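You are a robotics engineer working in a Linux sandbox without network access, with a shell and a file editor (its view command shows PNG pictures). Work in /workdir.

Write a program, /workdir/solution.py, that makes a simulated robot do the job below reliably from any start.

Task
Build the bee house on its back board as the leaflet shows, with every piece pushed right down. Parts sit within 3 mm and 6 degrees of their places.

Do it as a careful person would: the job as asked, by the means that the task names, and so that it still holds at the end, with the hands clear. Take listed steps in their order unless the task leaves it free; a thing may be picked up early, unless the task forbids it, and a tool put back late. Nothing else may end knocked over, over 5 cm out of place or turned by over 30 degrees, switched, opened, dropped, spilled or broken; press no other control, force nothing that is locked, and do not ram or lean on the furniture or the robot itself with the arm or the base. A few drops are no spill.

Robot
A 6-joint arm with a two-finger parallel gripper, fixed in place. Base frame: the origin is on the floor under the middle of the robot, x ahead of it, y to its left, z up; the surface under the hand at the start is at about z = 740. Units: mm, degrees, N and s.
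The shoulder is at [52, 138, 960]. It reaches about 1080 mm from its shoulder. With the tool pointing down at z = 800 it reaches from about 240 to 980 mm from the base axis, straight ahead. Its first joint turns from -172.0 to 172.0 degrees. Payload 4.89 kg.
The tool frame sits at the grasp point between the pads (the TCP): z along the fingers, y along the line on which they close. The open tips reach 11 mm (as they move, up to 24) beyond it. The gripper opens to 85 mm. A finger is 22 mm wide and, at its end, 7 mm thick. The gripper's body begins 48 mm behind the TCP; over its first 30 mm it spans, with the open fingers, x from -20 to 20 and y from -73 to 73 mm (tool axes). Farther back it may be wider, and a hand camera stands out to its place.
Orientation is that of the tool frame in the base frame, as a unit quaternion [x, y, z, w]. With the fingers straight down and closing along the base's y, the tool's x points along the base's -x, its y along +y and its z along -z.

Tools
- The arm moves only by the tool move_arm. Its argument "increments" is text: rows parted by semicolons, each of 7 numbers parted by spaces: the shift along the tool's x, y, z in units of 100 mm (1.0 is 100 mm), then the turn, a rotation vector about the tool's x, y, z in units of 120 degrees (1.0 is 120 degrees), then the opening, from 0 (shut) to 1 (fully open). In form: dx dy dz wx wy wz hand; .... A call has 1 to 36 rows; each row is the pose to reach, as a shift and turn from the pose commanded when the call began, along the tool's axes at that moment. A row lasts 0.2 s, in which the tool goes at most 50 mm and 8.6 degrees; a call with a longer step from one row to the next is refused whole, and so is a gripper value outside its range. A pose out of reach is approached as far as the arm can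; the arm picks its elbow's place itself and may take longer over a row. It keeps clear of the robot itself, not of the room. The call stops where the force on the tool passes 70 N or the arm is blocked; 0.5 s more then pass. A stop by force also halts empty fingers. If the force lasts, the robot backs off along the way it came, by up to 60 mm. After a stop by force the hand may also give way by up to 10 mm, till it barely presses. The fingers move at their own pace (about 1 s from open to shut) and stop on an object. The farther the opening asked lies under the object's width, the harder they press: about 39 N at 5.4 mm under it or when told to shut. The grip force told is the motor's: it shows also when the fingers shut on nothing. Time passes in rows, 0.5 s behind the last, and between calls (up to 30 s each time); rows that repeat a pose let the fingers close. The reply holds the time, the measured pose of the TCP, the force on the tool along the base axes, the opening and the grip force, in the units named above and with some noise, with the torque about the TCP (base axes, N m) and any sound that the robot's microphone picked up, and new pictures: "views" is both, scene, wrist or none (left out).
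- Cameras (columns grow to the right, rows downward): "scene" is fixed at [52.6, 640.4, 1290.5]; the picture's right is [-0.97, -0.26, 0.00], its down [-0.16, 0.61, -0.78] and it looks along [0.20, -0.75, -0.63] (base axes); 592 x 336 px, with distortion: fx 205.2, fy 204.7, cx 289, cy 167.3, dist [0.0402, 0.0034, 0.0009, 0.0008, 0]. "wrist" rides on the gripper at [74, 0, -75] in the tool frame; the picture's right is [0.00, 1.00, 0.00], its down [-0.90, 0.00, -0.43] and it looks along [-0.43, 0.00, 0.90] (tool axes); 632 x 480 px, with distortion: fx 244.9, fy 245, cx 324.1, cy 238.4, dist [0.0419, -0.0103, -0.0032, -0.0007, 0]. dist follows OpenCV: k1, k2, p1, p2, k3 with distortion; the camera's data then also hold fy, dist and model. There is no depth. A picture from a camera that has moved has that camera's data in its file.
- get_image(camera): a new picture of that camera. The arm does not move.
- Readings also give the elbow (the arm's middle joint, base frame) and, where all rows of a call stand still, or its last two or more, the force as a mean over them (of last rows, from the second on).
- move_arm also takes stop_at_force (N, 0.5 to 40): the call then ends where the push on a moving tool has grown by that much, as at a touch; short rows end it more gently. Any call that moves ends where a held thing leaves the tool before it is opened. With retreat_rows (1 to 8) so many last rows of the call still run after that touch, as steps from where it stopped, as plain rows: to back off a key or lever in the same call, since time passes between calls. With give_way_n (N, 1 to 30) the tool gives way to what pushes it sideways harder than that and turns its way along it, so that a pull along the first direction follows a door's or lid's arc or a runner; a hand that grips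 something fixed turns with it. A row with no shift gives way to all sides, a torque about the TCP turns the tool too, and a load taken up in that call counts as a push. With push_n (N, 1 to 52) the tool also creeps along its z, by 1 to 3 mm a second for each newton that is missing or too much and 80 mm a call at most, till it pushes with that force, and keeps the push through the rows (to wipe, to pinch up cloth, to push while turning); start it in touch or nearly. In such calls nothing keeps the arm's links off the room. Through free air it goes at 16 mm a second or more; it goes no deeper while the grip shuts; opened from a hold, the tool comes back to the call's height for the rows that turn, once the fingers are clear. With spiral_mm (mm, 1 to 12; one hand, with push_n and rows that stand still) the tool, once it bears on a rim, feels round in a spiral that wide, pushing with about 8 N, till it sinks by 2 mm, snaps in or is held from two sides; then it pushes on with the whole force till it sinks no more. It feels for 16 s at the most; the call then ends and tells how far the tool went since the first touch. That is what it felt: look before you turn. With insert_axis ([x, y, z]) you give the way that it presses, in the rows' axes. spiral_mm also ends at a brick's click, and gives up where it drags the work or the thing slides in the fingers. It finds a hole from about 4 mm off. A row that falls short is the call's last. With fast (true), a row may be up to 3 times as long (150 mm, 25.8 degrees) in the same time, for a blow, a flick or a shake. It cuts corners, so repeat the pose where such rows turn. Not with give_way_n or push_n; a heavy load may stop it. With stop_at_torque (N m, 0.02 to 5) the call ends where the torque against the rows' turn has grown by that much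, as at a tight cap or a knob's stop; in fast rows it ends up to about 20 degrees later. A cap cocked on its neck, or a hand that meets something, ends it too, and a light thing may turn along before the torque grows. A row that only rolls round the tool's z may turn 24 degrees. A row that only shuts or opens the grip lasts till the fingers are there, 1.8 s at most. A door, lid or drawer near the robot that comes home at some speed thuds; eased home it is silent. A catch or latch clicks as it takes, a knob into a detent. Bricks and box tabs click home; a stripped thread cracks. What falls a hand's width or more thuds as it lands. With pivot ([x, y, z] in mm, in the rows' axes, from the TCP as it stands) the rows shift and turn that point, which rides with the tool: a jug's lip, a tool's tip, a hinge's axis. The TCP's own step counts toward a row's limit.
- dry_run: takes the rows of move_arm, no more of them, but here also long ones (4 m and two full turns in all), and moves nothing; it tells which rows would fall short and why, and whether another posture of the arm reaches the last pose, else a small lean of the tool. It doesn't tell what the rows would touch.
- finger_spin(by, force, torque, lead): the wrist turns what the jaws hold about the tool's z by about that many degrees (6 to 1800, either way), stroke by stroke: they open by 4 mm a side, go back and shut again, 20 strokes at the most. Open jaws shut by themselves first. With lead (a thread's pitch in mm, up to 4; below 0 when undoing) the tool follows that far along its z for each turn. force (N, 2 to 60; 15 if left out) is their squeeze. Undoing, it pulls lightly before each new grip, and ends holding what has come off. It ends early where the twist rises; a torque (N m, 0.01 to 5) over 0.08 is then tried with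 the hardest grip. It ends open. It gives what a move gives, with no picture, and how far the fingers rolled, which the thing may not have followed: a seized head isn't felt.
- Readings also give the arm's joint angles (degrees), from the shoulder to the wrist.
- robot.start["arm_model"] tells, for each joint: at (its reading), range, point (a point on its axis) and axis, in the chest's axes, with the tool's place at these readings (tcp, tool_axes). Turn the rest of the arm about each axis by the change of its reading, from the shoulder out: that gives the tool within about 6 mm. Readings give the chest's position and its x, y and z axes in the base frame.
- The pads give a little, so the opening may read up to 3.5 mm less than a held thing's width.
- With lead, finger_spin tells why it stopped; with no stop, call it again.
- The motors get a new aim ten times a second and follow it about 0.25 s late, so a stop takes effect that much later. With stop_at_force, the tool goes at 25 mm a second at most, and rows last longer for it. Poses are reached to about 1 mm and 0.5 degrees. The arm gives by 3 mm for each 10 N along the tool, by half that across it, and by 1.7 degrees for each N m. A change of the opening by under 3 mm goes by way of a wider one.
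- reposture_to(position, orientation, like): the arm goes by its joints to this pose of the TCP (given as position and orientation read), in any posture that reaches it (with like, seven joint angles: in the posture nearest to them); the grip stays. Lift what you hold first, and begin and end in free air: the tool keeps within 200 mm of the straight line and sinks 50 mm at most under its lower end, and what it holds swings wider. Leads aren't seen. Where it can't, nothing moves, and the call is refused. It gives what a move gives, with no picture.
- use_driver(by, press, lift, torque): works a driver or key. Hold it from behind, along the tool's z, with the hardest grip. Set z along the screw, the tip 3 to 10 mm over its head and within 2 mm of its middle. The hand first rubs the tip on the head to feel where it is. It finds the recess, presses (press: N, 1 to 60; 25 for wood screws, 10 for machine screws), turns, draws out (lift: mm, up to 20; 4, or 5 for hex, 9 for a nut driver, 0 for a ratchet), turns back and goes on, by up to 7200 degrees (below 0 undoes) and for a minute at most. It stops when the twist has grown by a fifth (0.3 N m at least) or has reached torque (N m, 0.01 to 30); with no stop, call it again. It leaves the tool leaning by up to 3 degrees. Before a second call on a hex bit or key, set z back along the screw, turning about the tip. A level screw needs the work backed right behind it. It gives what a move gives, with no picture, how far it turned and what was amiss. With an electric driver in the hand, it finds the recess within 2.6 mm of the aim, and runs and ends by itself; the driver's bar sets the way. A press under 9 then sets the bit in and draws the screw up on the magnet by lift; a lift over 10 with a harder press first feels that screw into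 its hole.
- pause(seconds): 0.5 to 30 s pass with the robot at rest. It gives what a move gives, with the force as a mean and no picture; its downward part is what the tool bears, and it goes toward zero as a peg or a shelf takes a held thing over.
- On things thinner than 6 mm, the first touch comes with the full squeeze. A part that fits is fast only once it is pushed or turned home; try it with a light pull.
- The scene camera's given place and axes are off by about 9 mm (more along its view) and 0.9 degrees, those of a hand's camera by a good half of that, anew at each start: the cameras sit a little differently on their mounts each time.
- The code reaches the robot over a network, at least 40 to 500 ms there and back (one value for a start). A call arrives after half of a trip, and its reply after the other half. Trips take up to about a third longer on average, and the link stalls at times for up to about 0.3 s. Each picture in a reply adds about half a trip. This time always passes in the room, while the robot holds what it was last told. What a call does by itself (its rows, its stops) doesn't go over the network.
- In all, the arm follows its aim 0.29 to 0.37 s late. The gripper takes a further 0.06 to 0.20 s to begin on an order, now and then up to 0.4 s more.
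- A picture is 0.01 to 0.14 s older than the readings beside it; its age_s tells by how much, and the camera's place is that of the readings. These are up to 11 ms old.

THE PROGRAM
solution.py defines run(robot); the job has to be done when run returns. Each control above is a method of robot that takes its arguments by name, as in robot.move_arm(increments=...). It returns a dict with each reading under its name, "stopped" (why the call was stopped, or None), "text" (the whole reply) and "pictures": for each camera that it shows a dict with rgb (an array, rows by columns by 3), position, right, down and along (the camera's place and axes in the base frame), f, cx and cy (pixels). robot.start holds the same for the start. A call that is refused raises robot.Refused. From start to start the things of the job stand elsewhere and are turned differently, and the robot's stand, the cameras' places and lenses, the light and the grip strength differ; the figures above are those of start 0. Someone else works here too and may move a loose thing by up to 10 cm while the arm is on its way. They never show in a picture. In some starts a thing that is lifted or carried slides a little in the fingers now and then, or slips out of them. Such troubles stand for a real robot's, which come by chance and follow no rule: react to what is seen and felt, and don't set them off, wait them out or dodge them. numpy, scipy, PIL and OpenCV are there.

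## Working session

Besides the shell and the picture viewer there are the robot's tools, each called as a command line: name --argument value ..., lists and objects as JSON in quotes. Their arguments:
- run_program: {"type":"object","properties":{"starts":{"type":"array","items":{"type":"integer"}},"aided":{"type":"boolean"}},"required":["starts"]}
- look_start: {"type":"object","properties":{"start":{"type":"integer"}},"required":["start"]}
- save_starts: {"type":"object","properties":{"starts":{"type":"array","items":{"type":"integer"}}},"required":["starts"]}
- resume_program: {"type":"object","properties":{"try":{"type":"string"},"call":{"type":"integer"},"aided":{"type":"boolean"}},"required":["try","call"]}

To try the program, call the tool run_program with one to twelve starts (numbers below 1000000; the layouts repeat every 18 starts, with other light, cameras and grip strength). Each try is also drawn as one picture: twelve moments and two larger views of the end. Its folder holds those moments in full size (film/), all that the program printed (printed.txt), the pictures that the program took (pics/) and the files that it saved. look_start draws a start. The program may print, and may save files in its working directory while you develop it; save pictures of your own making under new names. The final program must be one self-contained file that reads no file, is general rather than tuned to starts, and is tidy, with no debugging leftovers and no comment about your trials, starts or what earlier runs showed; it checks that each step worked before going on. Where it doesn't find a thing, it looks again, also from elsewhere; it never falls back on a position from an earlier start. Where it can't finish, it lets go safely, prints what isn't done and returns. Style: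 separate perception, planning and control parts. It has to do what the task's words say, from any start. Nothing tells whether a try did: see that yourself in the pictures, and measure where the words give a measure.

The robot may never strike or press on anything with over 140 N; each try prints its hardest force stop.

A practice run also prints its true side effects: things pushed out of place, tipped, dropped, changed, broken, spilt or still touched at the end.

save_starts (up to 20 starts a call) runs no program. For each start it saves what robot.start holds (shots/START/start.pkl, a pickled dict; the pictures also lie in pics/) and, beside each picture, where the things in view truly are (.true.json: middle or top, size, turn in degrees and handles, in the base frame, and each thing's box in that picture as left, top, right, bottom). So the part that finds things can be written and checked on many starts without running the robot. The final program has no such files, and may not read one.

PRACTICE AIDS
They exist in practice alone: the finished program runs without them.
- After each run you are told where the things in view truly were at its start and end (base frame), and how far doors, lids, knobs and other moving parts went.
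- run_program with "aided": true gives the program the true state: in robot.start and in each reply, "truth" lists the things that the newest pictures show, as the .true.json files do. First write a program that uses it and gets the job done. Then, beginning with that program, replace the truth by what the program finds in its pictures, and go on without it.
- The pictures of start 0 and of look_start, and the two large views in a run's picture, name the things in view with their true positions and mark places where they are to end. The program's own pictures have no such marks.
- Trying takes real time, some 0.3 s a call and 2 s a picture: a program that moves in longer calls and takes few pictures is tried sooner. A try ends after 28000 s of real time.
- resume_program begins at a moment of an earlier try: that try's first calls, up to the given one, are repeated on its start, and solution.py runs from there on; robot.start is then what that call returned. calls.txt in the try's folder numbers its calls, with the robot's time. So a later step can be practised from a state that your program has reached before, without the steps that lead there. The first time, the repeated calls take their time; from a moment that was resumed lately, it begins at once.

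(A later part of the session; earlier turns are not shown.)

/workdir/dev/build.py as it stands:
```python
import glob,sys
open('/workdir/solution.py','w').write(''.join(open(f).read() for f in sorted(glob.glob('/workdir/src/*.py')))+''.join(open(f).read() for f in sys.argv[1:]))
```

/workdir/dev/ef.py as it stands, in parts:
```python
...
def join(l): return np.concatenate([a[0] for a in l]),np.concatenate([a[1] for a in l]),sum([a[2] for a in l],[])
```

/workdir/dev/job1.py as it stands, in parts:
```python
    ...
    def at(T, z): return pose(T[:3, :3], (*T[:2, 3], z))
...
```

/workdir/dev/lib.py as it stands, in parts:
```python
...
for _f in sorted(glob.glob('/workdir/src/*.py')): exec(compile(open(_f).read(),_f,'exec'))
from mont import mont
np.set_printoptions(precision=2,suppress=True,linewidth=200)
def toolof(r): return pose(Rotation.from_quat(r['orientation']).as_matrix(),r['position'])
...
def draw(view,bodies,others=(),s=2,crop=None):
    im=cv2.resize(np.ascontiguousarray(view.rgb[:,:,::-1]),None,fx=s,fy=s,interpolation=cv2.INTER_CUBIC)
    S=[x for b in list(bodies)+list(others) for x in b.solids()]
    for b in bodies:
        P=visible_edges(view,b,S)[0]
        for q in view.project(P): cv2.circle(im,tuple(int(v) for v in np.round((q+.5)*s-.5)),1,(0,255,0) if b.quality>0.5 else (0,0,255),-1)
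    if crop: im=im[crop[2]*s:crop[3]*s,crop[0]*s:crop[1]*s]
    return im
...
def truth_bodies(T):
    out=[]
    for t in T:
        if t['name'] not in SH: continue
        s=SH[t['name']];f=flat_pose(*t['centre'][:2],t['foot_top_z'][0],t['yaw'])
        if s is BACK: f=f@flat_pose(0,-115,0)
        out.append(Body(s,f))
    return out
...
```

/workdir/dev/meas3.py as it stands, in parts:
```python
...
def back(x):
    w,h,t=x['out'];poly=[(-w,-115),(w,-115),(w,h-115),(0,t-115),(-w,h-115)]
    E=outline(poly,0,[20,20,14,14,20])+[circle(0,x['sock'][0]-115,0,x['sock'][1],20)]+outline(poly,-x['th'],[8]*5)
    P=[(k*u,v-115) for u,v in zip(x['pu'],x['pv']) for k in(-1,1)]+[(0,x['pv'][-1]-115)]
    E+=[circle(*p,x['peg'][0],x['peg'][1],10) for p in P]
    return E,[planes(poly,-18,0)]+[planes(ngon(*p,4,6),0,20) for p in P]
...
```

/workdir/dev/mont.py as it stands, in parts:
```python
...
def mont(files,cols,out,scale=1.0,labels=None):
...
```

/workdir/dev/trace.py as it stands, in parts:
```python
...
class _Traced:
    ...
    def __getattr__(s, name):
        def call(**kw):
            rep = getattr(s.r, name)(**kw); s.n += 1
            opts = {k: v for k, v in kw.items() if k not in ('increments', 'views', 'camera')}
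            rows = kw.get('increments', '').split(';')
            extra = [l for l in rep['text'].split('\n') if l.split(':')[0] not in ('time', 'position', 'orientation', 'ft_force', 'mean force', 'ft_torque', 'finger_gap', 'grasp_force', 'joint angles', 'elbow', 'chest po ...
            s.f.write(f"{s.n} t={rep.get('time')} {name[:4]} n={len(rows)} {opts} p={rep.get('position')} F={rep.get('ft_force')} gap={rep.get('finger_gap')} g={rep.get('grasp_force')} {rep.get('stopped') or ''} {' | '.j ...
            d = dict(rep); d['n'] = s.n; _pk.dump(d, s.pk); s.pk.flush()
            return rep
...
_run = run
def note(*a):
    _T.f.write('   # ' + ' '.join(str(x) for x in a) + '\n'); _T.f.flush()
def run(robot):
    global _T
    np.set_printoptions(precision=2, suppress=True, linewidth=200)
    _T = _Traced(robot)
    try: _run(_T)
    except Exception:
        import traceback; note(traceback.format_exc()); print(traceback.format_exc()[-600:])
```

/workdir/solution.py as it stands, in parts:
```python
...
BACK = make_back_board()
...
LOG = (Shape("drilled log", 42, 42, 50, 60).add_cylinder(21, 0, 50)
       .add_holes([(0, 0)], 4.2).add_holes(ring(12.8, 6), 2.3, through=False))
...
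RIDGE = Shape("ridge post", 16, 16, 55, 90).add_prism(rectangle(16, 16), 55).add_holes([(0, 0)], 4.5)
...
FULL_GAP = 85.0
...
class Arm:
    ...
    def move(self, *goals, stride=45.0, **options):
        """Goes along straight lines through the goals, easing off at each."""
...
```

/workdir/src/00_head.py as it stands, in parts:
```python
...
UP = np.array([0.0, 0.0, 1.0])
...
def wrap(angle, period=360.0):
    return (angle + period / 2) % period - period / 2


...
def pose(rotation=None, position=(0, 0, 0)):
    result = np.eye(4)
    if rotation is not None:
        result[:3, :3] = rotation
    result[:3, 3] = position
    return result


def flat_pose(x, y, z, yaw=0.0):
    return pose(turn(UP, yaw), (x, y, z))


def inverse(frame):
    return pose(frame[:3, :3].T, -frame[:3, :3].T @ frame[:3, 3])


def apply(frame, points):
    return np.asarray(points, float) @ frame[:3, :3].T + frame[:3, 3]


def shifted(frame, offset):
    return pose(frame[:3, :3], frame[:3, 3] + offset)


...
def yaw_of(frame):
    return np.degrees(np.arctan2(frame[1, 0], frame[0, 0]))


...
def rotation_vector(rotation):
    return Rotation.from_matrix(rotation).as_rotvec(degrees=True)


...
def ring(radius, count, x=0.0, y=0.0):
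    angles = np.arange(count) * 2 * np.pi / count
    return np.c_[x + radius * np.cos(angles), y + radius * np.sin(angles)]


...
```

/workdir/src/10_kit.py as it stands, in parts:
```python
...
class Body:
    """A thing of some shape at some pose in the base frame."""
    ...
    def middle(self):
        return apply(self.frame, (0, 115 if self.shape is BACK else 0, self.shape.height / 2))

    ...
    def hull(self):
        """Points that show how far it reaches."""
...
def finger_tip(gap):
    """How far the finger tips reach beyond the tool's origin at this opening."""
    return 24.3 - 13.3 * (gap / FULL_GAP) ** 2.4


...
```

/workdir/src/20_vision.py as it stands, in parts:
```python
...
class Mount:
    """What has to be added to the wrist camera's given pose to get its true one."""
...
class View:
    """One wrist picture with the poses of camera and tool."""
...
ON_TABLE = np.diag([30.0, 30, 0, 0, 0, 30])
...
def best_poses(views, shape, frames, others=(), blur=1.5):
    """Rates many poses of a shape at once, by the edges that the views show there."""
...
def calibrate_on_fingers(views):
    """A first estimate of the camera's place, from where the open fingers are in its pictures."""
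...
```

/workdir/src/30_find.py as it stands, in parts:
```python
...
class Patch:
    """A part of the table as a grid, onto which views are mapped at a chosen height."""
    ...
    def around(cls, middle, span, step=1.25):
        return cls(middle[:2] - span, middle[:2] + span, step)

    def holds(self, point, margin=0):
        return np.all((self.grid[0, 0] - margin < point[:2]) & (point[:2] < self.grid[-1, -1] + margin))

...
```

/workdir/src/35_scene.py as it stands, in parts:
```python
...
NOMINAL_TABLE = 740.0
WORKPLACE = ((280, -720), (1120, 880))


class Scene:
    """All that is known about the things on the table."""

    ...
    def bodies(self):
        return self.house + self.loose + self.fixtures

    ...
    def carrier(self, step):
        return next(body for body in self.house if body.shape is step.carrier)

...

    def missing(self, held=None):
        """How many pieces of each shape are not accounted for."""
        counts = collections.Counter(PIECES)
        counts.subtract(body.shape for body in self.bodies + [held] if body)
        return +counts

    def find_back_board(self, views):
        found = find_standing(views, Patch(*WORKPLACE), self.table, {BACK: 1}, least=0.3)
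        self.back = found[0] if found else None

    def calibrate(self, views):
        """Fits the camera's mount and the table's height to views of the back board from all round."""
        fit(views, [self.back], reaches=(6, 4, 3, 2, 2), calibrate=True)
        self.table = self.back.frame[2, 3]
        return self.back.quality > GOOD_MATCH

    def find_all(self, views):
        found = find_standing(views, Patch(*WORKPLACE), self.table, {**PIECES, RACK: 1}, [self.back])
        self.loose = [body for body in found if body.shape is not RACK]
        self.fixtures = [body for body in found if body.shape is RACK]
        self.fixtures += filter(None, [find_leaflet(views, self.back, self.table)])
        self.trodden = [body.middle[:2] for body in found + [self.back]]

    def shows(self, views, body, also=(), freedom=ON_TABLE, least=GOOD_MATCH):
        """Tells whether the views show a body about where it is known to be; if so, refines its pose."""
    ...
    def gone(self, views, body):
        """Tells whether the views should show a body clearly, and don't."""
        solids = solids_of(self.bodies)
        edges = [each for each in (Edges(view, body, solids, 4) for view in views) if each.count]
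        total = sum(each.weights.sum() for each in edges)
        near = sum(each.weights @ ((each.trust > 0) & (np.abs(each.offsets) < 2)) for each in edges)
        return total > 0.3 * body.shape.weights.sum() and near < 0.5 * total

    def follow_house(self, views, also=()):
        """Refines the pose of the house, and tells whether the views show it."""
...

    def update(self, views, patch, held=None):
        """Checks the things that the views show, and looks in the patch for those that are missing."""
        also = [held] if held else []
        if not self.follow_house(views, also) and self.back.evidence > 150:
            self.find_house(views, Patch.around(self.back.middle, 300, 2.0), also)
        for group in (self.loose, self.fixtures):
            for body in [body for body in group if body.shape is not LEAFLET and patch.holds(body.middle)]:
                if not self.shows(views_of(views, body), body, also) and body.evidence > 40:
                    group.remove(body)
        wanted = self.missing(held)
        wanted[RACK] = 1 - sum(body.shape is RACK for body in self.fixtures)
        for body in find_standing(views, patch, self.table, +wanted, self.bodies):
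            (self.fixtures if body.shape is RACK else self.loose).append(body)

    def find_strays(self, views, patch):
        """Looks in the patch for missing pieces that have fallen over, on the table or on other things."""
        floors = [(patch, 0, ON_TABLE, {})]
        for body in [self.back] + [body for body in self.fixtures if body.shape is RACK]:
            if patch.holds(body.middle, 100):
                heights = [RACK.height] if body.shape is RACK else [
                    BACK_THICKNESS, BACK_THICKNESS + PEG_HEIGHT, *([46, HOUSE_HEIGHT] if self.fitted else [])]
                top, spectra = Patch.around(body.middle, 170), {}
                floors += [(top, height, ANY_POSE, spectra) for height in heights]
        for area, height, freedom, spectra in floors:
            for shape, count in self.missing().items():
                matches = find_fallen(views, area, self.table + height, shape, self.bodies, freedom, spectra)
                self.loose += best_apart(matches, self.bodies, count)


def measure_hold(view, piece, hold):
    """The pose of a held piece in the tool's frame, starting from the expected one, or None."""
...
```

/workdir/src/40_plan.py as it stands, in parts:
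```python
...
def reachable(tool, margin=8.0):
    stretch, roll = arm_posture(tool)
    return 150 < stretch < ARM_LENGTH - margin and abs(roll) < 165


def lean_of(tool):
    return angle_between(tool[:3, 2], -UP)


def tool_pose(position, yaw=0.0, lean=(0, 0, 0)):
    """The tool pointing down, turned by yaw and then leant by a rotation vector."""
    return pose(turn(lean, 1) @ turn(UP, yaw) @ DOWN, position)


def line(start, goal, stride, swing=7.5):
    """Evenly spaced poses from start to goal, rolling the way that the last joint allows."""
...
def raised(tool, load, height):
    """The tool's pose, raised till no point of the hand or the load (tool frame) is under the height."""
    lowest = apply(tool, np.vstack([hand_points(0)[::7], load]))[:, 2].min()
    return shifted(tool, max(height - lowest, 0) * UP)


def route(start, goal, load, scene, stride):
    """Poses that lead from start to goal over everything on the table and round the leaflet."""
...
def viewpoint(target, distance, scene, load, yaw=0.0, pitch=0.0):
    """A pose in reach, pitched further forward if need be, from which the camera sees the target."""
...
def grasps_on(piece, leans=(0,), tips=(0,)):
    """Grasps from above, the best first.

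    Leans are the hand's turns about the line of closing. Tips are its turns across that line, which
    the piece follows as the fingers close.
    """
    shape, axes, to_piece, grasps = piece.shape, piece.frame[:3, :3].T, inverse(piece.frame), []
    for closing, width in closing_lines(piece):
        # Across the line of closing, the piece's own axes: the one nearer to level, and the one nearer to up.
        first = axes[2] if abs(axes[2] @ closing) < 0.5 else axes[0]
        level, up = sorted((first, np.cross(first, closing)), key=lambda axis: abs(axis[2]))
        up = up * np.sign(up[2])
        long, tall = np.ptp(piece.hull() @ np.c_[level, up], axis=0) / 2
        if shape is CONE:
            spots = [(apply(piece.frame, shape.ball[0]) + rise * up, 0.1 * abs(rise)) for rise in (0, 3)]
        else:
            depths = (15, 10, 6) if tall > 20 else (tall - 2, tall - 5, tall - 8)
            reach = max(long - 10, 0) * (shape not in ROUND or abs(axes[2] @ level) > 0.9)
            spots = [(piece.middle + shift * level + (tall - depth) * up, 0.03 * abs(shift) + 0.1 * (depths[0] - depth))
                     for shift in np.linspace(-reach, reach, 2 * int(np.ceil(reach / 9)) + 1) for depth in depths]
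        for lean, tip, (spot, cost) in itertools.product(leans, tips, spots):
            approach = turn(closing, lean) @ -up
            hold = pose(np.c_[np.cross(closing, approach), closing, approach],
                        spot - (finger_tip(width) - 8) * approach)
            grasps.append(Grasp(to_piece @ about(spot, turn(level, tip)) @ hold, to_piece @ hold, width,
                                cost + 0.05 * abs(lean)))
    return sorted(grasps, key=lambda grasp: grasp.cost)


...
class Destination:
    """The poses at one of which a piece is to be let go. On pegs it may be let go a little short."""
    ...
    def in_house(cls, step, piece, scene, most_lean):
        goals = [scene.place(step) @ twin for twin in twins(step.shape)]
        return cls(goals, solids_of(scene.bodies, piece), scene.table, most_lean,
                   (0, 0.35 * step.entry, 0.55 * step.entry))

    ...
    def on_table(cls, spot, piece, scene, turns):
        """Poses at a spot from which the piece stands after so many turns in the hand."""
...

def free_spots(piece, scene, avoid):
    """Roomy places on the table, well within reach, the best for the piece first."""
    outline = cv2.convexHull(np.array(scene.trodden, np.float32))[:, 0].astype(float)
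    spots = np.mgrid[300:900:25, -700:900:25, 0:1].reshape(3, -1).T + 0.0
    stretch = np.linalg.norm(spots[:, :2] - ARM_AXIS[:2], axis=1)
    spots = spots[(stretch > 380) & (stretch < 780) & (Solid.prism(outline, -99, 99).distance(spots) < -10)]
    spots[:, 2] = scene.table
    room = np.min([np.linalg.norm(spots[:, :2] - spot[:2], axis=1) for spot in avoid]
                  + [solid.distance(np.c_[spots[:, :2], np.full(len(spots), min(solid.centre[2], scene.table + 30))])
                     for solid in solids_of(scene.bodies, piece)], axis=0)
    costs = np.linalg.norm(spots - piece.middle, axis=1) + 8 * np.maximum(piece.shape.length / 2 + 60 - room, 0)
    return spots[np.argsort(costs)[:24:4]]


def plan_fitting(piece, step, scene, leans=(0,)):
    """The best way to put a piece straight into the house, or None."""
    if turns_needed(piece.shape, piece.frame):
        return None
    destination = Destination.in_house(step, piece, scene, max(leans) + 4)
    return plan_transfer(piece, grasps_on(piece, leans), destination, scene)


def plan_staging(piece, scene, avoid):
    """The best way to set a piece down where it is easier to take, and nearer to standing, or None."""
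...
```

```bash
cd /workdir; python3 - <<'E'
p='src/40_plan.py'; s=open(p).read()
s=s.replace("(0, 0.35 * step.entry, 0.55 * step.entry)","(0, 0.35 * step.entry, 0.65 * step.entry)")
s=s.replace("""            spots = [(piece.middle + shift * level + (tall - depth) * up, 0.03 * abs(shift) + 0.1 * (depths[0] - depth))
""","""            spots = [(piece.middle + shift * level + (tall - depth) * up,
                      0.02 * abs(shift) + (shift / 40) ** 2 + 0.1 * (depths[0] - depth))
""")
open(p,'w').write(s)
E
cat > src/50_arm.py <<'E'


# ======================================================================================
# Control
# ======================================================================================

class Arm:
    """Moves the tool through poses of the base frame, and keeps the newest readings."""

    MOST_ROWS = 36

    def __init__(self, robot):
        self.robot, self.mount = robot, Mount()
        self.read(robot.start)
        self.aim, self.opening = self.tool, FULL_GAP        # what the robot was last told

    def read(self, reply):
        self.reply, self.gap = reply, reply["finger_gap"]
        self.tool = pose(Rotation.from_quat(reply["orientation"]).as_matrix(), reply["position"])

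    def view(self):
        """The picture that came with the last move."""
        return View(self.reply, self.tool, self.mount)

    def sync(self):
        """Takes the measured pose for the commanded one, so that the next move makes up for the difference."""
        self.aim = self.tool

    def follow(self, poses, look=False, **options):
        """Goes through the poses, and tells whether it came to the last one."""
        poses = list(poses) + poses[-1:] * look
        for first in range(0, len(poses), self.MOST_ROWS):
            part = poses[first:first + self.MOST_ROWS]
            steps = [inverse(self.aim) @ frame for frame in part]
            rows = [(*step[:3, 3] / 100, *rotation_vector(step[:3, :3]) / 120, self.opening / FULL_GAP)
                    for step in steps]
            text = "; ".join(" ".join(f"{value:.5f}" for value in row) for row in rows)
            self.read(self.robot.move_arm(increments=text, views="wrist" if look else "none", **options))
            cut_short = bool(self.reply["stopped"]) or "out of reach" in self.reply["text"]
            self.aim = self.tool if cut_short or "push_n" in options else part[-1]
            if cut_short:
                return False
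        return True

    def feel(self, goals, force=6.0, look=False):
        """Goes slowly through the goals, and tells whether it got there without a touch."""
        poses = [self.aim]
        for goal in goals:
            poses += line(poses[-1], goal, 4.5, swing=2)
        return self.follow(poses[1:], look, stop_at_force=force)

    def feel_for_hole(self, force):
        """Feels round in a spiral till the held piece sinks, and pushes it down."""
        down = self.aim[:3, :3].T @ -UP
        self.follow([self.aim] * 2, look=True, push_n=force, spiral_mm=4, insert_axis=down.round(4).tolist())

    def set_opening(self, opening):
        self.opening = float(np.clip(opening, 0, FULL_GAP))
        self.follow([self.aim])
E
cat > src/60_job.py <<'E'


# ======================================================================================
# The job
# ======================================================================================

PUSH = 9.0          # the force with which pieces are pushed down
SEATED = 1.8        # a piece that is felt no higher than this over its place is right down


class Setback(Exception):
    """Things are not as they were thought to be around a place, which has to be looked at."""

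    def __init__(self, what, place):
        super().__init__(what)
        self.place = place


class Builder:
    """Carries out the leaflet's steps."""

    def __init__(self, robot):
        self.arm, self.scene = Arm(robot), Scene()
        self.held, self.hold, self.width = None, None, None     # the piece in hand, its pose there, its width
        self.failed_spots = [np.zeros(2)]

    # Moving and looking

    @property
    def load(self):
        """Points of the held piece in the tool's frame."""
        return Body(self.held.shape, self.hold).hull() if self.held else np.zeros((0, 3))

    @property
    def in_hand(self):
        return [self.held] if self.held else []

    def track_load(self):
        """Follows the held piece, and notices when it has left the hand."""
        if self.held:
            self.held.frame = self.arm.tool @ self.hold
            if self.arm.gap < min(self.width - 6, 0.7 * self.width) or "left the tool" in self.arm.reply["text"]:
                piece, self.held = self.held, None
                self.arm.set_opening(self.width + 10)
                raise Setback(f"the {piece.shape.name} slipped out", piece.middle)

    def travel(self, goal, opening=None):
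        """Goes to a pose over the things on the table, and returns the view from there."""
        arm = self.arm
        poses = route(arm.aim, goal, self.load, self.scene, 32 if self.held else 46)
        if opening is not None and not self.held:
            if raised(arm.aim, self.load, self.scene.ceiling)[2, 3] > arm.aim[2, 3] + 10:
                self.rise()
                poses = route(arm.aim, goal, self.load, self.scene, 46)
            arm.opening = opening
        arrived = arm.follow(poses, look=True)
        self.track_load()
        if not arrived:
            raise Setback("the arm was stopped on its way", arm.tool[:3, 3])
        return arm.view()

    def rise(self, opening=None):
        """Goes straight up till hand and load are over everything, after setting the opening if one is given."""
        arm = self.arm
        arm.opening = arm.opening if opening is None else opening
        top = raised(arm.aim, self.load, self.scene.ceiling)
        near = shifted(arm.aim, min(top[2, 3] - arm.aim[2, 3], 24) * UP)
        arm.follow([arm.aim] + line(arm.aim, near, 8) + line(near, top, 16), look=True)
        self.track_load()
        return arm.view()

    def views_of_places(self, places, distance=270):
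        """Views of places on the table, each given as x, y and the tool's yaw and pitch."""
        tools = [viewpoint(np.array([x, y, self.scene.table + 25]), distance, self.scene, self.load, *turns)
                 for x, y, *turns in places]
        return [self.travel(tool, FULL_GAP) for tool in tools if tool is not None]

    def views_from_all_round(self, body, distance):
        turns = ((0, 20), (80, 0), (130, 5), (0, -12), (-60, 5), (-120, 0))
        return self.views_of_places([(*body.middle[:2], *each) for each in turns], distance)

    def survey(self):
        """Looks over the table, calibrates the camera and finds the kit; tells whether that worked."""
        arm, scene, views = self.arm, self.scene, []
        for x, pitch, ys in ((430, -8, range(700, -501, -200)), (740, 0, range(-500, 701, 200))):
            for y in ys:
                tool = tool_pose((x, y, NOMINAL_TABLE + 260), lean=(0, -pitch, 0))
                while not reachable(tool):
                    tool = shifted(tool, (-10, 0, 0))
                views.append(self.travel(tool))
        calibrate_on_fingers(views)
        scene.find_back_board(views)
        if not scene.back:
            return False
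        views += self.views_from_all_round(scene.back, 260)
        if not scene.calibrate(views):
            return False
        scene.find_all(views)
        if scene.missing():
            far = self.views_of_places([(950, y) for y in range(700, -601, -185)], 300)
            scene.update(views + far, Patch(*WORKPLACE))
        return True

    def search(self, place=None):
        """Brings the scene up to date around a place, or else all over the table."""
        if place is None:
            rows = [[(x, y) for y in range(-550, 751, 185)] for x in (400, 580, 760, 940)]
            places = [each for count, row in enumerate(rows) for each in row[::-1 if count % 2 else 1]]
            patch = Patch(*WORKPLACE)
        else:
            places, patch = ring(90, 6, *place[:2]), Patch.around(place, 230)
        views = self.views_of_places(places)
        self.scene.update(views, patch, self.held)
        self.scene.find_strays(views, patch, self.held)
        note('searched', place, dict((k.name, n) for k, n in self.scene.missing(self.held).items()), [(b.shape.name, b.middle, round(b.quality, 2)) for b in self.scene.loose if patch.holds(b.middle)])

    # Taking and putting

    def take(self, plan):
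        """Picks a piece up, once it is seen to be where the plan has it."""
        arm, scene, piece, grasp = self.arm, self.scene, plan.piece, plan.grasp
        tool = piece.frame @ grasp.take
        over = raised(shifted(tool, -70 * tool[:3, 2]), self.load, scene.ceiling)
        view = self.travel(over, plan.gap)
        freedom = ON_TABLE
        before = piece.frame
        if not scene.shows([view], piece, freedom=freedom, least=0.66):
            note('piece q', piece.quality, piece.evidence)
            raise Setback(f"the {piece.shape.name} is not where it was", piece.middle)
        note('piece', (piece.frame - before)[:3, 3], piece.quality, piece.evidence)
        for other in scene.loose + [scene.back]:
            if other is not piece and np.linalg.norm(other.middle - piece.middle) < 200 and scene.gone([view], other):
                raise Setback(f"the {other.shape.name} is not where it was", other.middle)
        tool = piece.frame @ grasp.take
        above = raised(tool, self.load, scene.ceiling - 12)
        if lean_of(tool) > 5:
            arm.follow(line(arm.aim, above, 15))
        clear = arm.feel([above, shifted(tool, 16 * UP)])
        note('take A', (arm.tool - tool)[:3, 3])
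        arm.sync()
        if not (clear and arm.feel([tool])):
            raise Setback(f"the hand touched something at the {piece.shape.name}", piece.middle)
        arm.set_opening(0)
        note('take B', (arm.tool - tool)[:3, 3], arm.gap)
        if abs(arm.gap - grasp.width + 1) > 4.5:
            arm.set_opening(plan.gap)
            raise Setback(f"the fingers missed the {piece.shape.name}", piece.middle)
        miss = (inverse(tool) @ arm.tool)[:3, 3]
        self.held, self.hold, self.width = piece, shifted(inverse(grasp.hold), -miss * (1, 0, 1)), arm.gap
        scene.remove(piece)

    def check_hold(self, view):
        """Measures how the piece lies in the fingers."""
        hold = measure_hold(view, self.held, self.hold)
        if hold is not None:
            note('hold', (hold - self.hold)[:3, 3], rotation_vector(hold[:3, :3] @ self.hold[:3, :3].T), self.held.quality)
            self.hold, self.held.frame = hold, view.tool @ hold
        else:
            note('hold NOT SEEN')

    def check_house(self, view, step):
        """Measures where the house is, and the part of it that takes the step's piece."""
        scene, before = self.scene, self.scene.back.frame
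        if not scene.follow_house([view], self.in_hand):
            note('house q', scene.back.quality, scene.back.evidence)
            raise Setback("the house is not where it was", scene.back.middle)
        note('house', (scene.back.frame - before)[:3, 3], yaw_of(scene.back.frame) - yaw_of(before), scene.back.quality, scene.back.evidence)
        if step.carrier is not BACK:
            before = scene.carrier(step).frame
            scene.shows([view], scene.carrier(step), self.in_hand, least=0.55)
            note('block', (scene.carrier(step).frame - before)[:3, 3], scene.carrier(step).quality)

    def let_go(self, opening):
        """Opens the fingers and rises; returns the piece and the view from above."""
        piece, self.held = self.held, None
        return piece, self.rise(opening)

    def line_up(self, step):
        """Brings the held piece over its place; returns the release there, or None if there is none."""
        scene = self.scene
        for _ in range(3):
            release = Destination.in_house(step, self.held, scene, 45).release(inverse(self.hold), self.width)
            if not release:
                return None
            twin, put = inverse(scene.place(step)) @ release.goal, release.goal @ inverse(self.hold)
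            view = self.travel(raised(put, self.load, scene.ceiling))
            self.check_hold(view)
            self.check_house(view, step)
            goal = scene.place(step) @ twin
            change = inverse(put) @ goal @ inverse(self.hold)
            if np.linalg.norm(change[:3, 3]) < 6 and np.linalg.norm(rotation_vector(change[:3, :3])) < 4:
                return release._replace(goal=goal)
        return None

    def lower(self, step, release):
        """Lowers the held piece onto its pegs or into its hole; returns how high over its place it stops."""
        arm, put = self.arm, release.goal @ inverse(self.hold)
        aside = self.scene.carrier(step).frame[:3, :3] @ step.aside
        start = max(arm.aim[2, 3] - put[2, 3] - 10, step.entry + 16)
        clear = arm.feel([shifted(put, aside + start * UP), shifted(put, aside + (step.entry + 14) * UP)])
        note('lower A', (arm.tool - put)[:3, 3] - aside)
        if clear:
            arm.sync()
            clear = arm.feel([shifted(put, (step.entry + 9) * UP), shifted(put, (step.entry + 3) * UP)])
            note('lower B', (arm.tool - put)[:3, 3], rotation_vector(arm.tool[:3, :3] @ put[:3, :3].T))
        if clear:
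            arm.sync()
            end = release.short or -5
            arm.feel([shifted(put, (step.entry + 1) * UP), shifted(put, end * UP)], PUSH, look=True)
            note('lower C', (arm.tool - put)[:3, 3])
            self.track_load()
            if abs(arm.tool[2, 3] - put[2, 3] - step.entry) < 4:
                self.check_house(arm.view(), step)
                arm.feel_for_hole(PUSH + 2)
                note('spiral', (arm.tool - put)[:3, 3])
        self.track_load()
        return arm.tool[2, 3] - put[2, 3]

    def fit_held(self, step):
        """Puts the held piece into the house, or else back on the table."""
        scene = self.scene
        for _ in range(3):
            release = self.line_up(step)
            if not release:
                break
            height = self.lower(step, release)
            if -3 < height < step.entry - 4.5:
                self.held.frame = release.goal
                scene.fitted[step.name] = self.held
                _, view = self.let_go(release.gap)
                if height > SEATED and self.press(step) > SEATED or not self.looks_right(step, view):
                    self.inspect()
                return
        self.put_aside()

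    def looks_right(self, step, view):
        scene = self.scene
        piece = scene.fitted[step.name]
        if not (scene.follow_house([view]) and scene.shows([view], piece, least=0.5)):
            note('after: not seen', scene.back.quality, piece.quality, piece.evidence)
            return False
        error = scene.error(step)
        note('after', error, piece.quality, piece.evidence)
        return error.aside < 2.8 and error.spin < 4

    def press(self, step):
        """Pushes a fitted piece down with the shut fingers; returns how high it is then felt to stand."""
        arm, scene = self.arm, self.scene
        place = scene.place(step)
        top = apply(place, step.shape.height * UP) + finger_tip(0) * UP
        tool = min((tool_pose(top, yaw_of(place) + yaw) for yaw in (0, 180)), key=awkwardness)
        view = self.travel(raised(tool, self.load, scene.ceiling + step.entry - 12), 0)
        arm.set_opening(0)
        arm.feel([shifted(tool, -5 * UP)], PUSH)
        height = arm.tool[2, 3] - tool[2, 3]
        note('pressed', (arm.tool - tool)[:3, 3])
        self.rise()
        return height

    def set_down(self, release):
        """Puts the held piece on the table."""
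        arm, scene = self.arm, self.scene
        put = release.goal @ inverse(self.hold)
        self.check_hold(self.travel(raised(put, self.load, scene.ceiling)))
        put = release.goal @ inverse(self.hold)
        arm.feel([raised(put, self.load, scene.ceiling - 10), shifted(put, -6 * UP)], 4)
        self.track_load()
        note('set down', (arm.tool - put)[:3, 3])
        if arm.tool[2, 3] - put[2, 3] > 6:
            self.failed_spots.append(release.goal[:2, 3])
            raise Setback("something is in the way on the table", release.goal[:3, 3])
        self.held.frame = shifted(release.goal, (arm.tool - put)[:3, 3] * (1, 1, 0))
        scene.loose.append(self.held)
        self.let_go(release.gap)

    def put_aside(self):
        """Puts the held piece on the table, as nearly standing as the grip allows."""
        for turns, spot in itertools.product(range(3), free_spots(self.held, self.scene, self.failed_spots)):
            destination = Destination.on_table(spot, self.held, self.scene, turns)
            release = destination.release(inverse(self.hold), self.width)
            if release:
                return self.set_down(release)
        raise Setback("no place for the held piece", self.held.middle)

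    # The steps

    def advance(self, step):
        """Does the next thing that the step needs."""
        scene = self.scene
        if self.held:
            return self.fit_held(step) if self.held.shape is step.shape else self.put_aside()
        pieces = [body for body in scene.loose if body.shape is step.shape]
        if not pieces:
            return self.search()
        plan = cheapest(plan_fitting(piece, step, scene) for piece in pieces)
        if plan:
            note('plan', plan.piece.middle, plan.grasp.hold[:3, 3], plan.gap, plan.release[1:], plan.cost)
            self.take(plan)
            return self.fit_held(step)
        neighbours = sorted(scene.loose, key=lambda body: min(np.linalg.norm(body.middle - each.middle) for each in pieces))
        avoid = self.failed_spots + [piece.middle for piece in pieces]
        plan = next(filter(None, (plan_staging(piece, scene, avoid) for piece in neighbours[:len(pieces) + 3])), None)
        if not plan:
            return self.search(pieces[0].middle)
        note('stage', plan.piece.shape.name, plan.piece.middle, plan.release.goal[:3, 3], lean_of(plan.piece.frame @ plan.grasp.take), plan.gap, plan.cost)
        self.take(plan)
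        self.set_down(plan.release)

    def inspect(self):
        """Looks at the house from all round, pushes down what stands high and gives up what sits wrongly.

        Tells whether all was in order.
        """
        scene, in_order = self.scene, True
        views = self.views_from_all_round(scene.back, 230)
        if not scene.follow_house(views):
            raise Setback("the house is not where it was", scene.back.middle)
        for step in [step for step in STEPS if step.name in scene.fitted]:
            error = scene.error(step) if scene.find_fitted(views, step) else None
            note('inspect', step.name, error, scene.fitted[step.name].quality, scene.fitted[step.name].evidence)
            if error is None:
                del scene.fitted[step.name]
                in_order = False
            elif error.aside > 3.5 or error.spin > 5 or error.high > step.entry - 4:
                scene.loose.append(scene.fitted.pop(step.name))
                in_order = False
            elif error.high > SEATED:
                self.press(step)
                in_order = False
        return in_order

    def build(self):
        """Builds the house; tells whether it was seen to be complete."""
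        if not any(self.survey() for _ in range(3)):
            return False
        efforts, doubtful = collections.Counter(), None
        while True:
            step = next((step for step in STEPS if step.name not in self.scene.fitted), None)
            name = step.name if step else "inspection"
            efforts[name] += 1
            note('=====', name, efforts[name])
            if efforts[name] > 12:
                return False
            try:
                if doubtful is not None:
                    place, doubtful = doubtful, None
                    self.search(place)
                elif step:
                    self.advance(step)
                elif self.inspect():
                    return True
            except Setback as setback:
                print(f"{name}: {setback}")
                note('SETBACK', setback)
                doubtful = setback.place

    def withdraw(self):
        """Lets go of what is still held, and takes the hand well clear."""
        if self.held:
            self.put_aside()
        self.rise()
        self.travel(tool_pose((430, 100, self.scene.table + 260)), FULL_GAP)


def run(robot):
    builder = Builder(robot)
    complete = builder.build()
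    builder.withdraw()
    left = [step.name for step in STEPS if step.name not in builder.scene.fitted]
    print("The bee house is built." if complete else f"Not done: {', '.join(left) or 'the last check'}.")
E
python3 - <<'E'
p='/workdir/src/35_scene.py'; s=open(p).read()
s=s.replace('''WORKPLACE = ((280, -720), (1120, 880))
''','''WORKPLACE = ((280, -720), (1120, 880))

# How a fitted piece differs from its place: sideways and upward (mm), and in its turn about z.
Error = collections.namedtuple("Error", "aside high spin")
''')
s=s.replace("return self.house + self.loose + self.fixtures","return self.house + self.loose + self.fixtures if self.back else []")
s=s.replace('''    def missing(self, held=None):''','''    def error(self, step):
        piece, place = self.fitted[step.name], self.place(step)
        off = apply(inverse(place), piece.middle) - step.shape.height / 2 * UP
        lowest = piece.hull()[:, 2].min() - place[2, 3]
        spin = wrap(yaw_of(inverse(place) @ piece.frame), step.shape.symmetry) if step.shape.symmetry else 0.0
        return Error(round(np.hypot(*off[:2]), 2), round(off[2], 2), round(abs(spin), 2))

    def remove(self, piece):
        self.loose.remove(piece)

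    def missing(self, held=None):''')
s=s.replace('''    def update(self, views, patch, held=None):''','''    def find_fitted(self, views, step):
        """Finds a piece at its place, however high or turned it sits there, and tells whether it did."""
        piece = self.fitted[step.name]
        others = [body for body in self.bodies if body is not piece]
        spins = range(0, piece.shape.symmetry, 6) if piece.shape in (LOG, RIDGE) else (0,)
        frames = [self.place(step) @ flat_pose(0, 0, lift, spin)
                  for lift in np.arange(0, step.entry + 2, 2) for spin in spins]
        piece.frame = frames[best_poses(views, piece.shape, frames, others).argmax()]
        return self.shows(views, piece, freedom=np.diag([3.0, 3, 3, 0.5, 0.5, 5]), least=0.45)

    def update(self, views, patch, held=None):''')
s=s.replace("def find_strays(self, views, patch):","def find_strays(self, views, patch, held=None):").replace("for shape, count in self.missing().items():","for shape, count in self.missing(held).items():")
open(p,'w').write(s)
p='/workdir/src/40_plan.py'; s=open(p).read()
s=s.replace('''def free_spots(''','''def cheapest(plans):
    """The first of the plans that leaves little to wish for, or else the best; None if there is none."""
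    best = None
    for plan in filter(None, plans):
        best = plan if best is None or plan.cost < best.cost else best
        if best.cost < 0.7:
            break
    return best


def free_spots(''')
open(p,'w').write(s)
p='/workdir/dev/lib.py'; s=open(p).read()
s=s.replace("from mont import mont","from mont import mont\ndef note(*a): print('   #',*a)")
open(p,'w').write(s)
E
cat > dev/t2.py <<'E'
exec(open('dev/lib.py').read())
ims=[]
for s in map(int,sys.argv[1:]):
    L,V,m=load(f'runs/005_start{s}')
    t=time.time();calibrate_on_fingers(V[:14]);sc=Scene()
    t0=time.time();sc.find_back_board(V[:14]);t1=time.time()
    ok=sc.calibrate(V);t2=time.time();sc.find_all(V);t3=time.time()
    print(s,ok,m.correction[:3,3],sc.table,{k.name:n for k,n in sc.missing().items()},'t',round(t0-t),round(t1-t0),round(t2-t1),round(t3-t2),[(b.shape.name,b.frame[:3,3],round(yaw_of(b.frame))) for b in sc.fixtures])
    print('  ',' '.join(f'{b.shape.name[:5]}:{b.quality:.2f}' for b in sc.bodies))
    for T in truth_bodies(L[0]['truth']):
        d=min([np.linalg.norm(b.middle-T.middle) for b in sc.bodies if b.shape is T.shape]+[99])
        if d>1.5: print('   MISS',T.shape.name,T.middle,d)
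    for b in sc.fixtures: b.quality=1
    ims.append(draw(V[14],sc.bodies,s=1))
    pickle.dump((m.correction,[(b.shape.name,b.frame) for b in sc.bodies]),open(f'dev/world{s}.pkl','wb'))
mont(ims,3,f'dev/a{sys.argv[1]}.png')
E
(python3 dev/t2.py 18 19 21 > /tmp/a.txt 2>&1 & python3 dev/t2.py 23 24 26 > /tmp/b.txt 2>&1; wait); cat /tmp/a.txt /tmp/b.txt; python3 dev/t8.py 3 8
```

```text
18 True [5.32 3.56 4.39] 740.2618211837389 {'ridge post': 1} t 1 8 1 19 [('tube rack', array([759.46, -65.29, 740.26]), -90), ('leaflet', array([897.78, -26.46, 740.26]), -93)]
   back :0.92 floor:0.95 roof :0.96 roof :0.96 shelf:0.95 nesti:0.95 side :0.97 side :0.97 drill:0.99 drill:0.99 pine :0.81 bambo:0.96 bambo:0.94 bambo:0.93 bambo:0.91 bambo:0.90 bambo:0.88 bambo:0.81 tube :0.98 leafl:0.00
   MISS ridge post [979.  393.  767.5] 99
19 True [ 1.83 -3.69 -1.6 ] 739.9448183897969 {} t 0 8 1 12 [('tube rack', array([809.5 , -15.87, 739.94]), -90), ('leaflet', array([960.72,   6.86, 739.94]), -88)]
   back :0.92 floor:0.97 roof :0.98 roof :0.95 shelf:0.97 nesti:0.95 side :0.97 side :0.94 drill:0.99 drill:0.98 pine :0.84 bambo:0.94 bambo:0.93 bambo:0.92 bambo:0.91 bambo:0.90 bambo:0.90 bambo:0.88 ridge:0.81 tube :0.96 leafl:0.00
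21 True [2.89 1.25 2.89] 740.5884369285372 {} t 0 8 1 15 [('tube rack', array([659.91,  85.4 , 740.59]), -90), ('leaflet', array([816.52, 107.56, 740.59]), -92)]
   back :0.89 floor:0.96 roof :0.98 roof :0.83 shelf:0.94 nesti:0.94 side :0.86 side :0.79 drill:0.99 drill:0.99 pine :0.85 bambo:0.95 bambo:0.94 bambo:0.94 bambo:0.92 bambo:0.88 bambo:0.87 bambo:0.84 ridge:0.86 tube :0.97 leafl:0.00
23 True [-4.24  3.43 10.54] 740.2392101435752 {} t 1 21 1 17 [('tube rack', array([659.59,  85.05, 740.24]), -90), ('leaflet', array([804.84, 146.95, 740.24]), -92)]
   back :0.91 floor:0.99 roof :0.98 roof :0.97 shelf:0.99 nesti:0.97 side :0.99 side :0.94 drill:0.99 drill:0.99 pine :0.82 bambo:0.97 bambo:0.95 bambo:0.94 bambo:0.93 bambo:0.92 bambo:0.90 bambo:0.88 ridge:0.93 tube :0.97 leafl:0.00
24 True [-1.36 -0.81  2.62] 740.3809254424987 {} t 0 17 1 13 [('tube rack', array([ 784.02, -371.57,  740.38]), -103), ('leaflet', array([ 957.71, -333.91,  740.38]), -92)]
   back :0.89 floor:0.95 roof :0.95 roof :0.94 shelf:0.86 nesti:0.97 side :0.95 side :0.95 drill:0.97 drill:0.82 pine :0.83 bambo:0.92 bambo:0.90 bambo:0.87 bambo:0.82 bambo:0.79 bambo:0.79 bambo:0.76 ridge:0.85 tube :0.87 leafl:0.00
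26 True [-0.62 -3.08  1.79] 740.104471194937 {} t 0 8 1 11 [('tube rack', array([813.88,  88.22, 740.1 ]), 116), ('leaflet', array([934.79,  86.21, 740.1 ]), -89)]
   back :0.91 floor:0.97 roof :0.95 roof :0.94 shelf:0.91 nesti:0.91 side :0.95 side :0.94 drill:0.99 drill:0.97 pine :0.83 bambo:0.95 bambo:0.94 bambo:0.94 bambo:0.93 bambo:0.91 bambo:0.89 bambo:0.86 ridge:0.90 tube :0.70 leafl:0.00
3 5s nesting block:c1.1/o24/f10/x0/z27/s0/T0 bamboo tube 1:c0.0/o24/f10/x0/z50/s0/T0 bamboo tube 2:c0.0/o24/f10/x0/z50/s0/T0 bamboo tube 3:c0.3/o24/f10/x0/z50/s0/T0 bamboo tube 4:c0.3/o24/f10/x0/z50/s0/T0 bamboo tube 5:c0.3/o24/f10/x0/z50/s0/T0 bamboo tube 6:c0.3/o24/f10/x0/z50/s0/T0 bamboo tube 7:c0.3/o24/f10/x0/z50/s0/T0 left log:c0.0/o24/f10/x0/z49/s0/T0 right log:c0.2/o24/f10/x0/z49/s0/T0 pine cone:c0.0/o24/f10/x0/z43/s0/T0 shelf:c3.8/o24/f10/x0/z65/s14/T0 floor:c3.8/o24/f10/x0/z65/s14/T0 left side:c0.2/o24/f10/x-9/z56/s0/T0 right side:c0.3/o24/f10/x-9/z56/s0/T0 ridge post:c0.2/o24/f10/x0/z56/s0/T0 left roof:c0.4/o24/f10/x8/z56/s0/T0 right roof:c4.0/o24/f10/x-47/z61/s0/T0
8 8s shelf:STAGE[c1.6/o24/f10/x22/z55/s0/T0/L20 [950. 458.]->[625.  75.]]c3.8/o24/f10/x0/z65/s14/T0 floor:c3.8/o24/f10/x0/z65/s14/T0 right side:c5.5/o24/f10/x-44/z65/s14/T0 ridge post:STAGE[c7.4/o7/f10/x-8/z59/s0/T9/L31 [995. 342.]->[675. 125.]]c0.2/o24/f10/x0/z56/s0/T0 right roof:STAGE[c1.9/o24/f10/x16/z54/s0/T9/L31 [800. 652.]->[650. 500.]]c0.4/o24/f10/x-8/z56/s0/T0
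```

View /workdir/dev/a18.png

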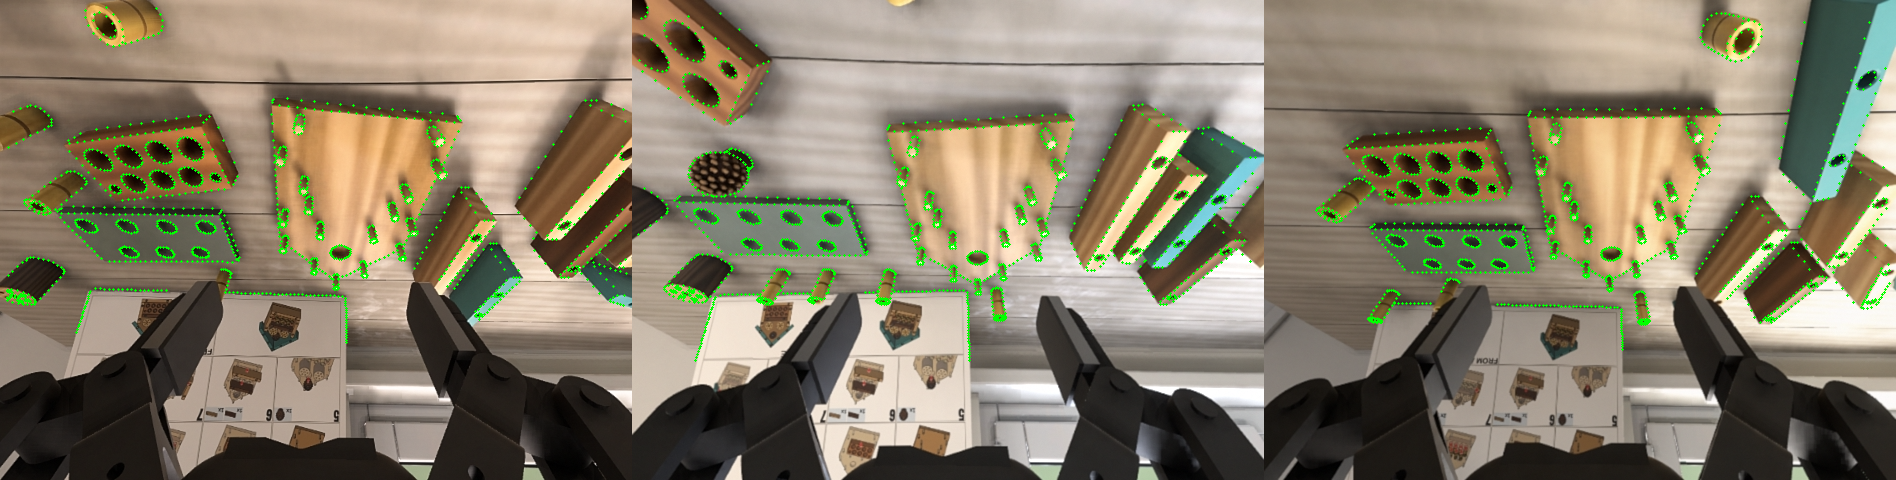

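View /workdir/dev/a23.png

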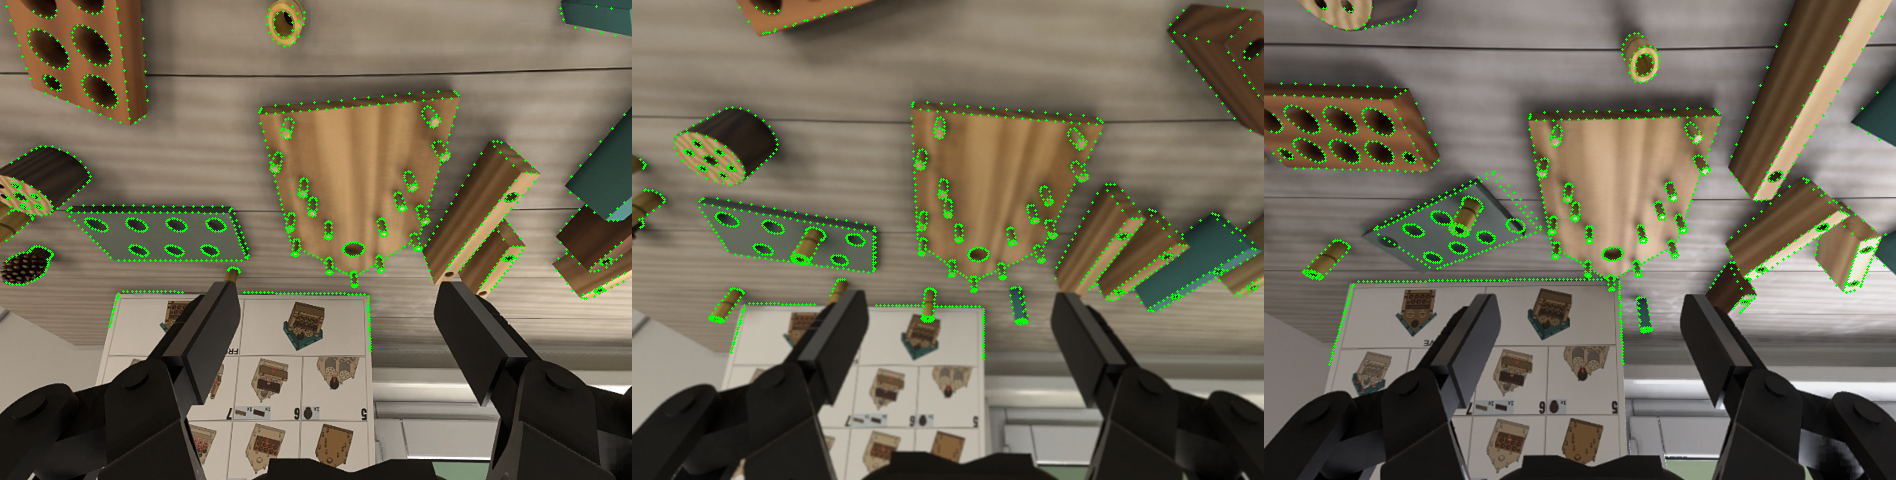

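```bash
cd /workdir; sed -i '/lowest = piece.hull()\[:, 2\].min() - place/d' src/35_scene.py; python3 - <<'E'
p='/workdir/dev/trace.py'; s=open(p).read()
s=s.replace("{rep.get('stopped') or ''} {' | '.join(extra)[:300]}","{(rep.get('stopped') or '')[:70]} {' | '.join(e for e in extra if not e.startswith('stopped'))[:200]}")
s=s.replace("_T.f.write('   # ' + ' '.join(str(x) for x in a) + '\\n')","_T.f.write('   # ' + ' '.join(f'{x:.2f}' if isinstance(x, float) else str(x) for x in a).replace('np.float64', '') + '\\n')")
s=s.replace("    try: _run(_T)","    try: _run(_T); print('calls', _T.n)")
open(p,'w').write(s)
E
python3 dev/build.py dev/trace.py; python3 -m pyflakes solution.py 2>/dev/null | head; python3 -c "import solution"
```

```text
(no output)
```

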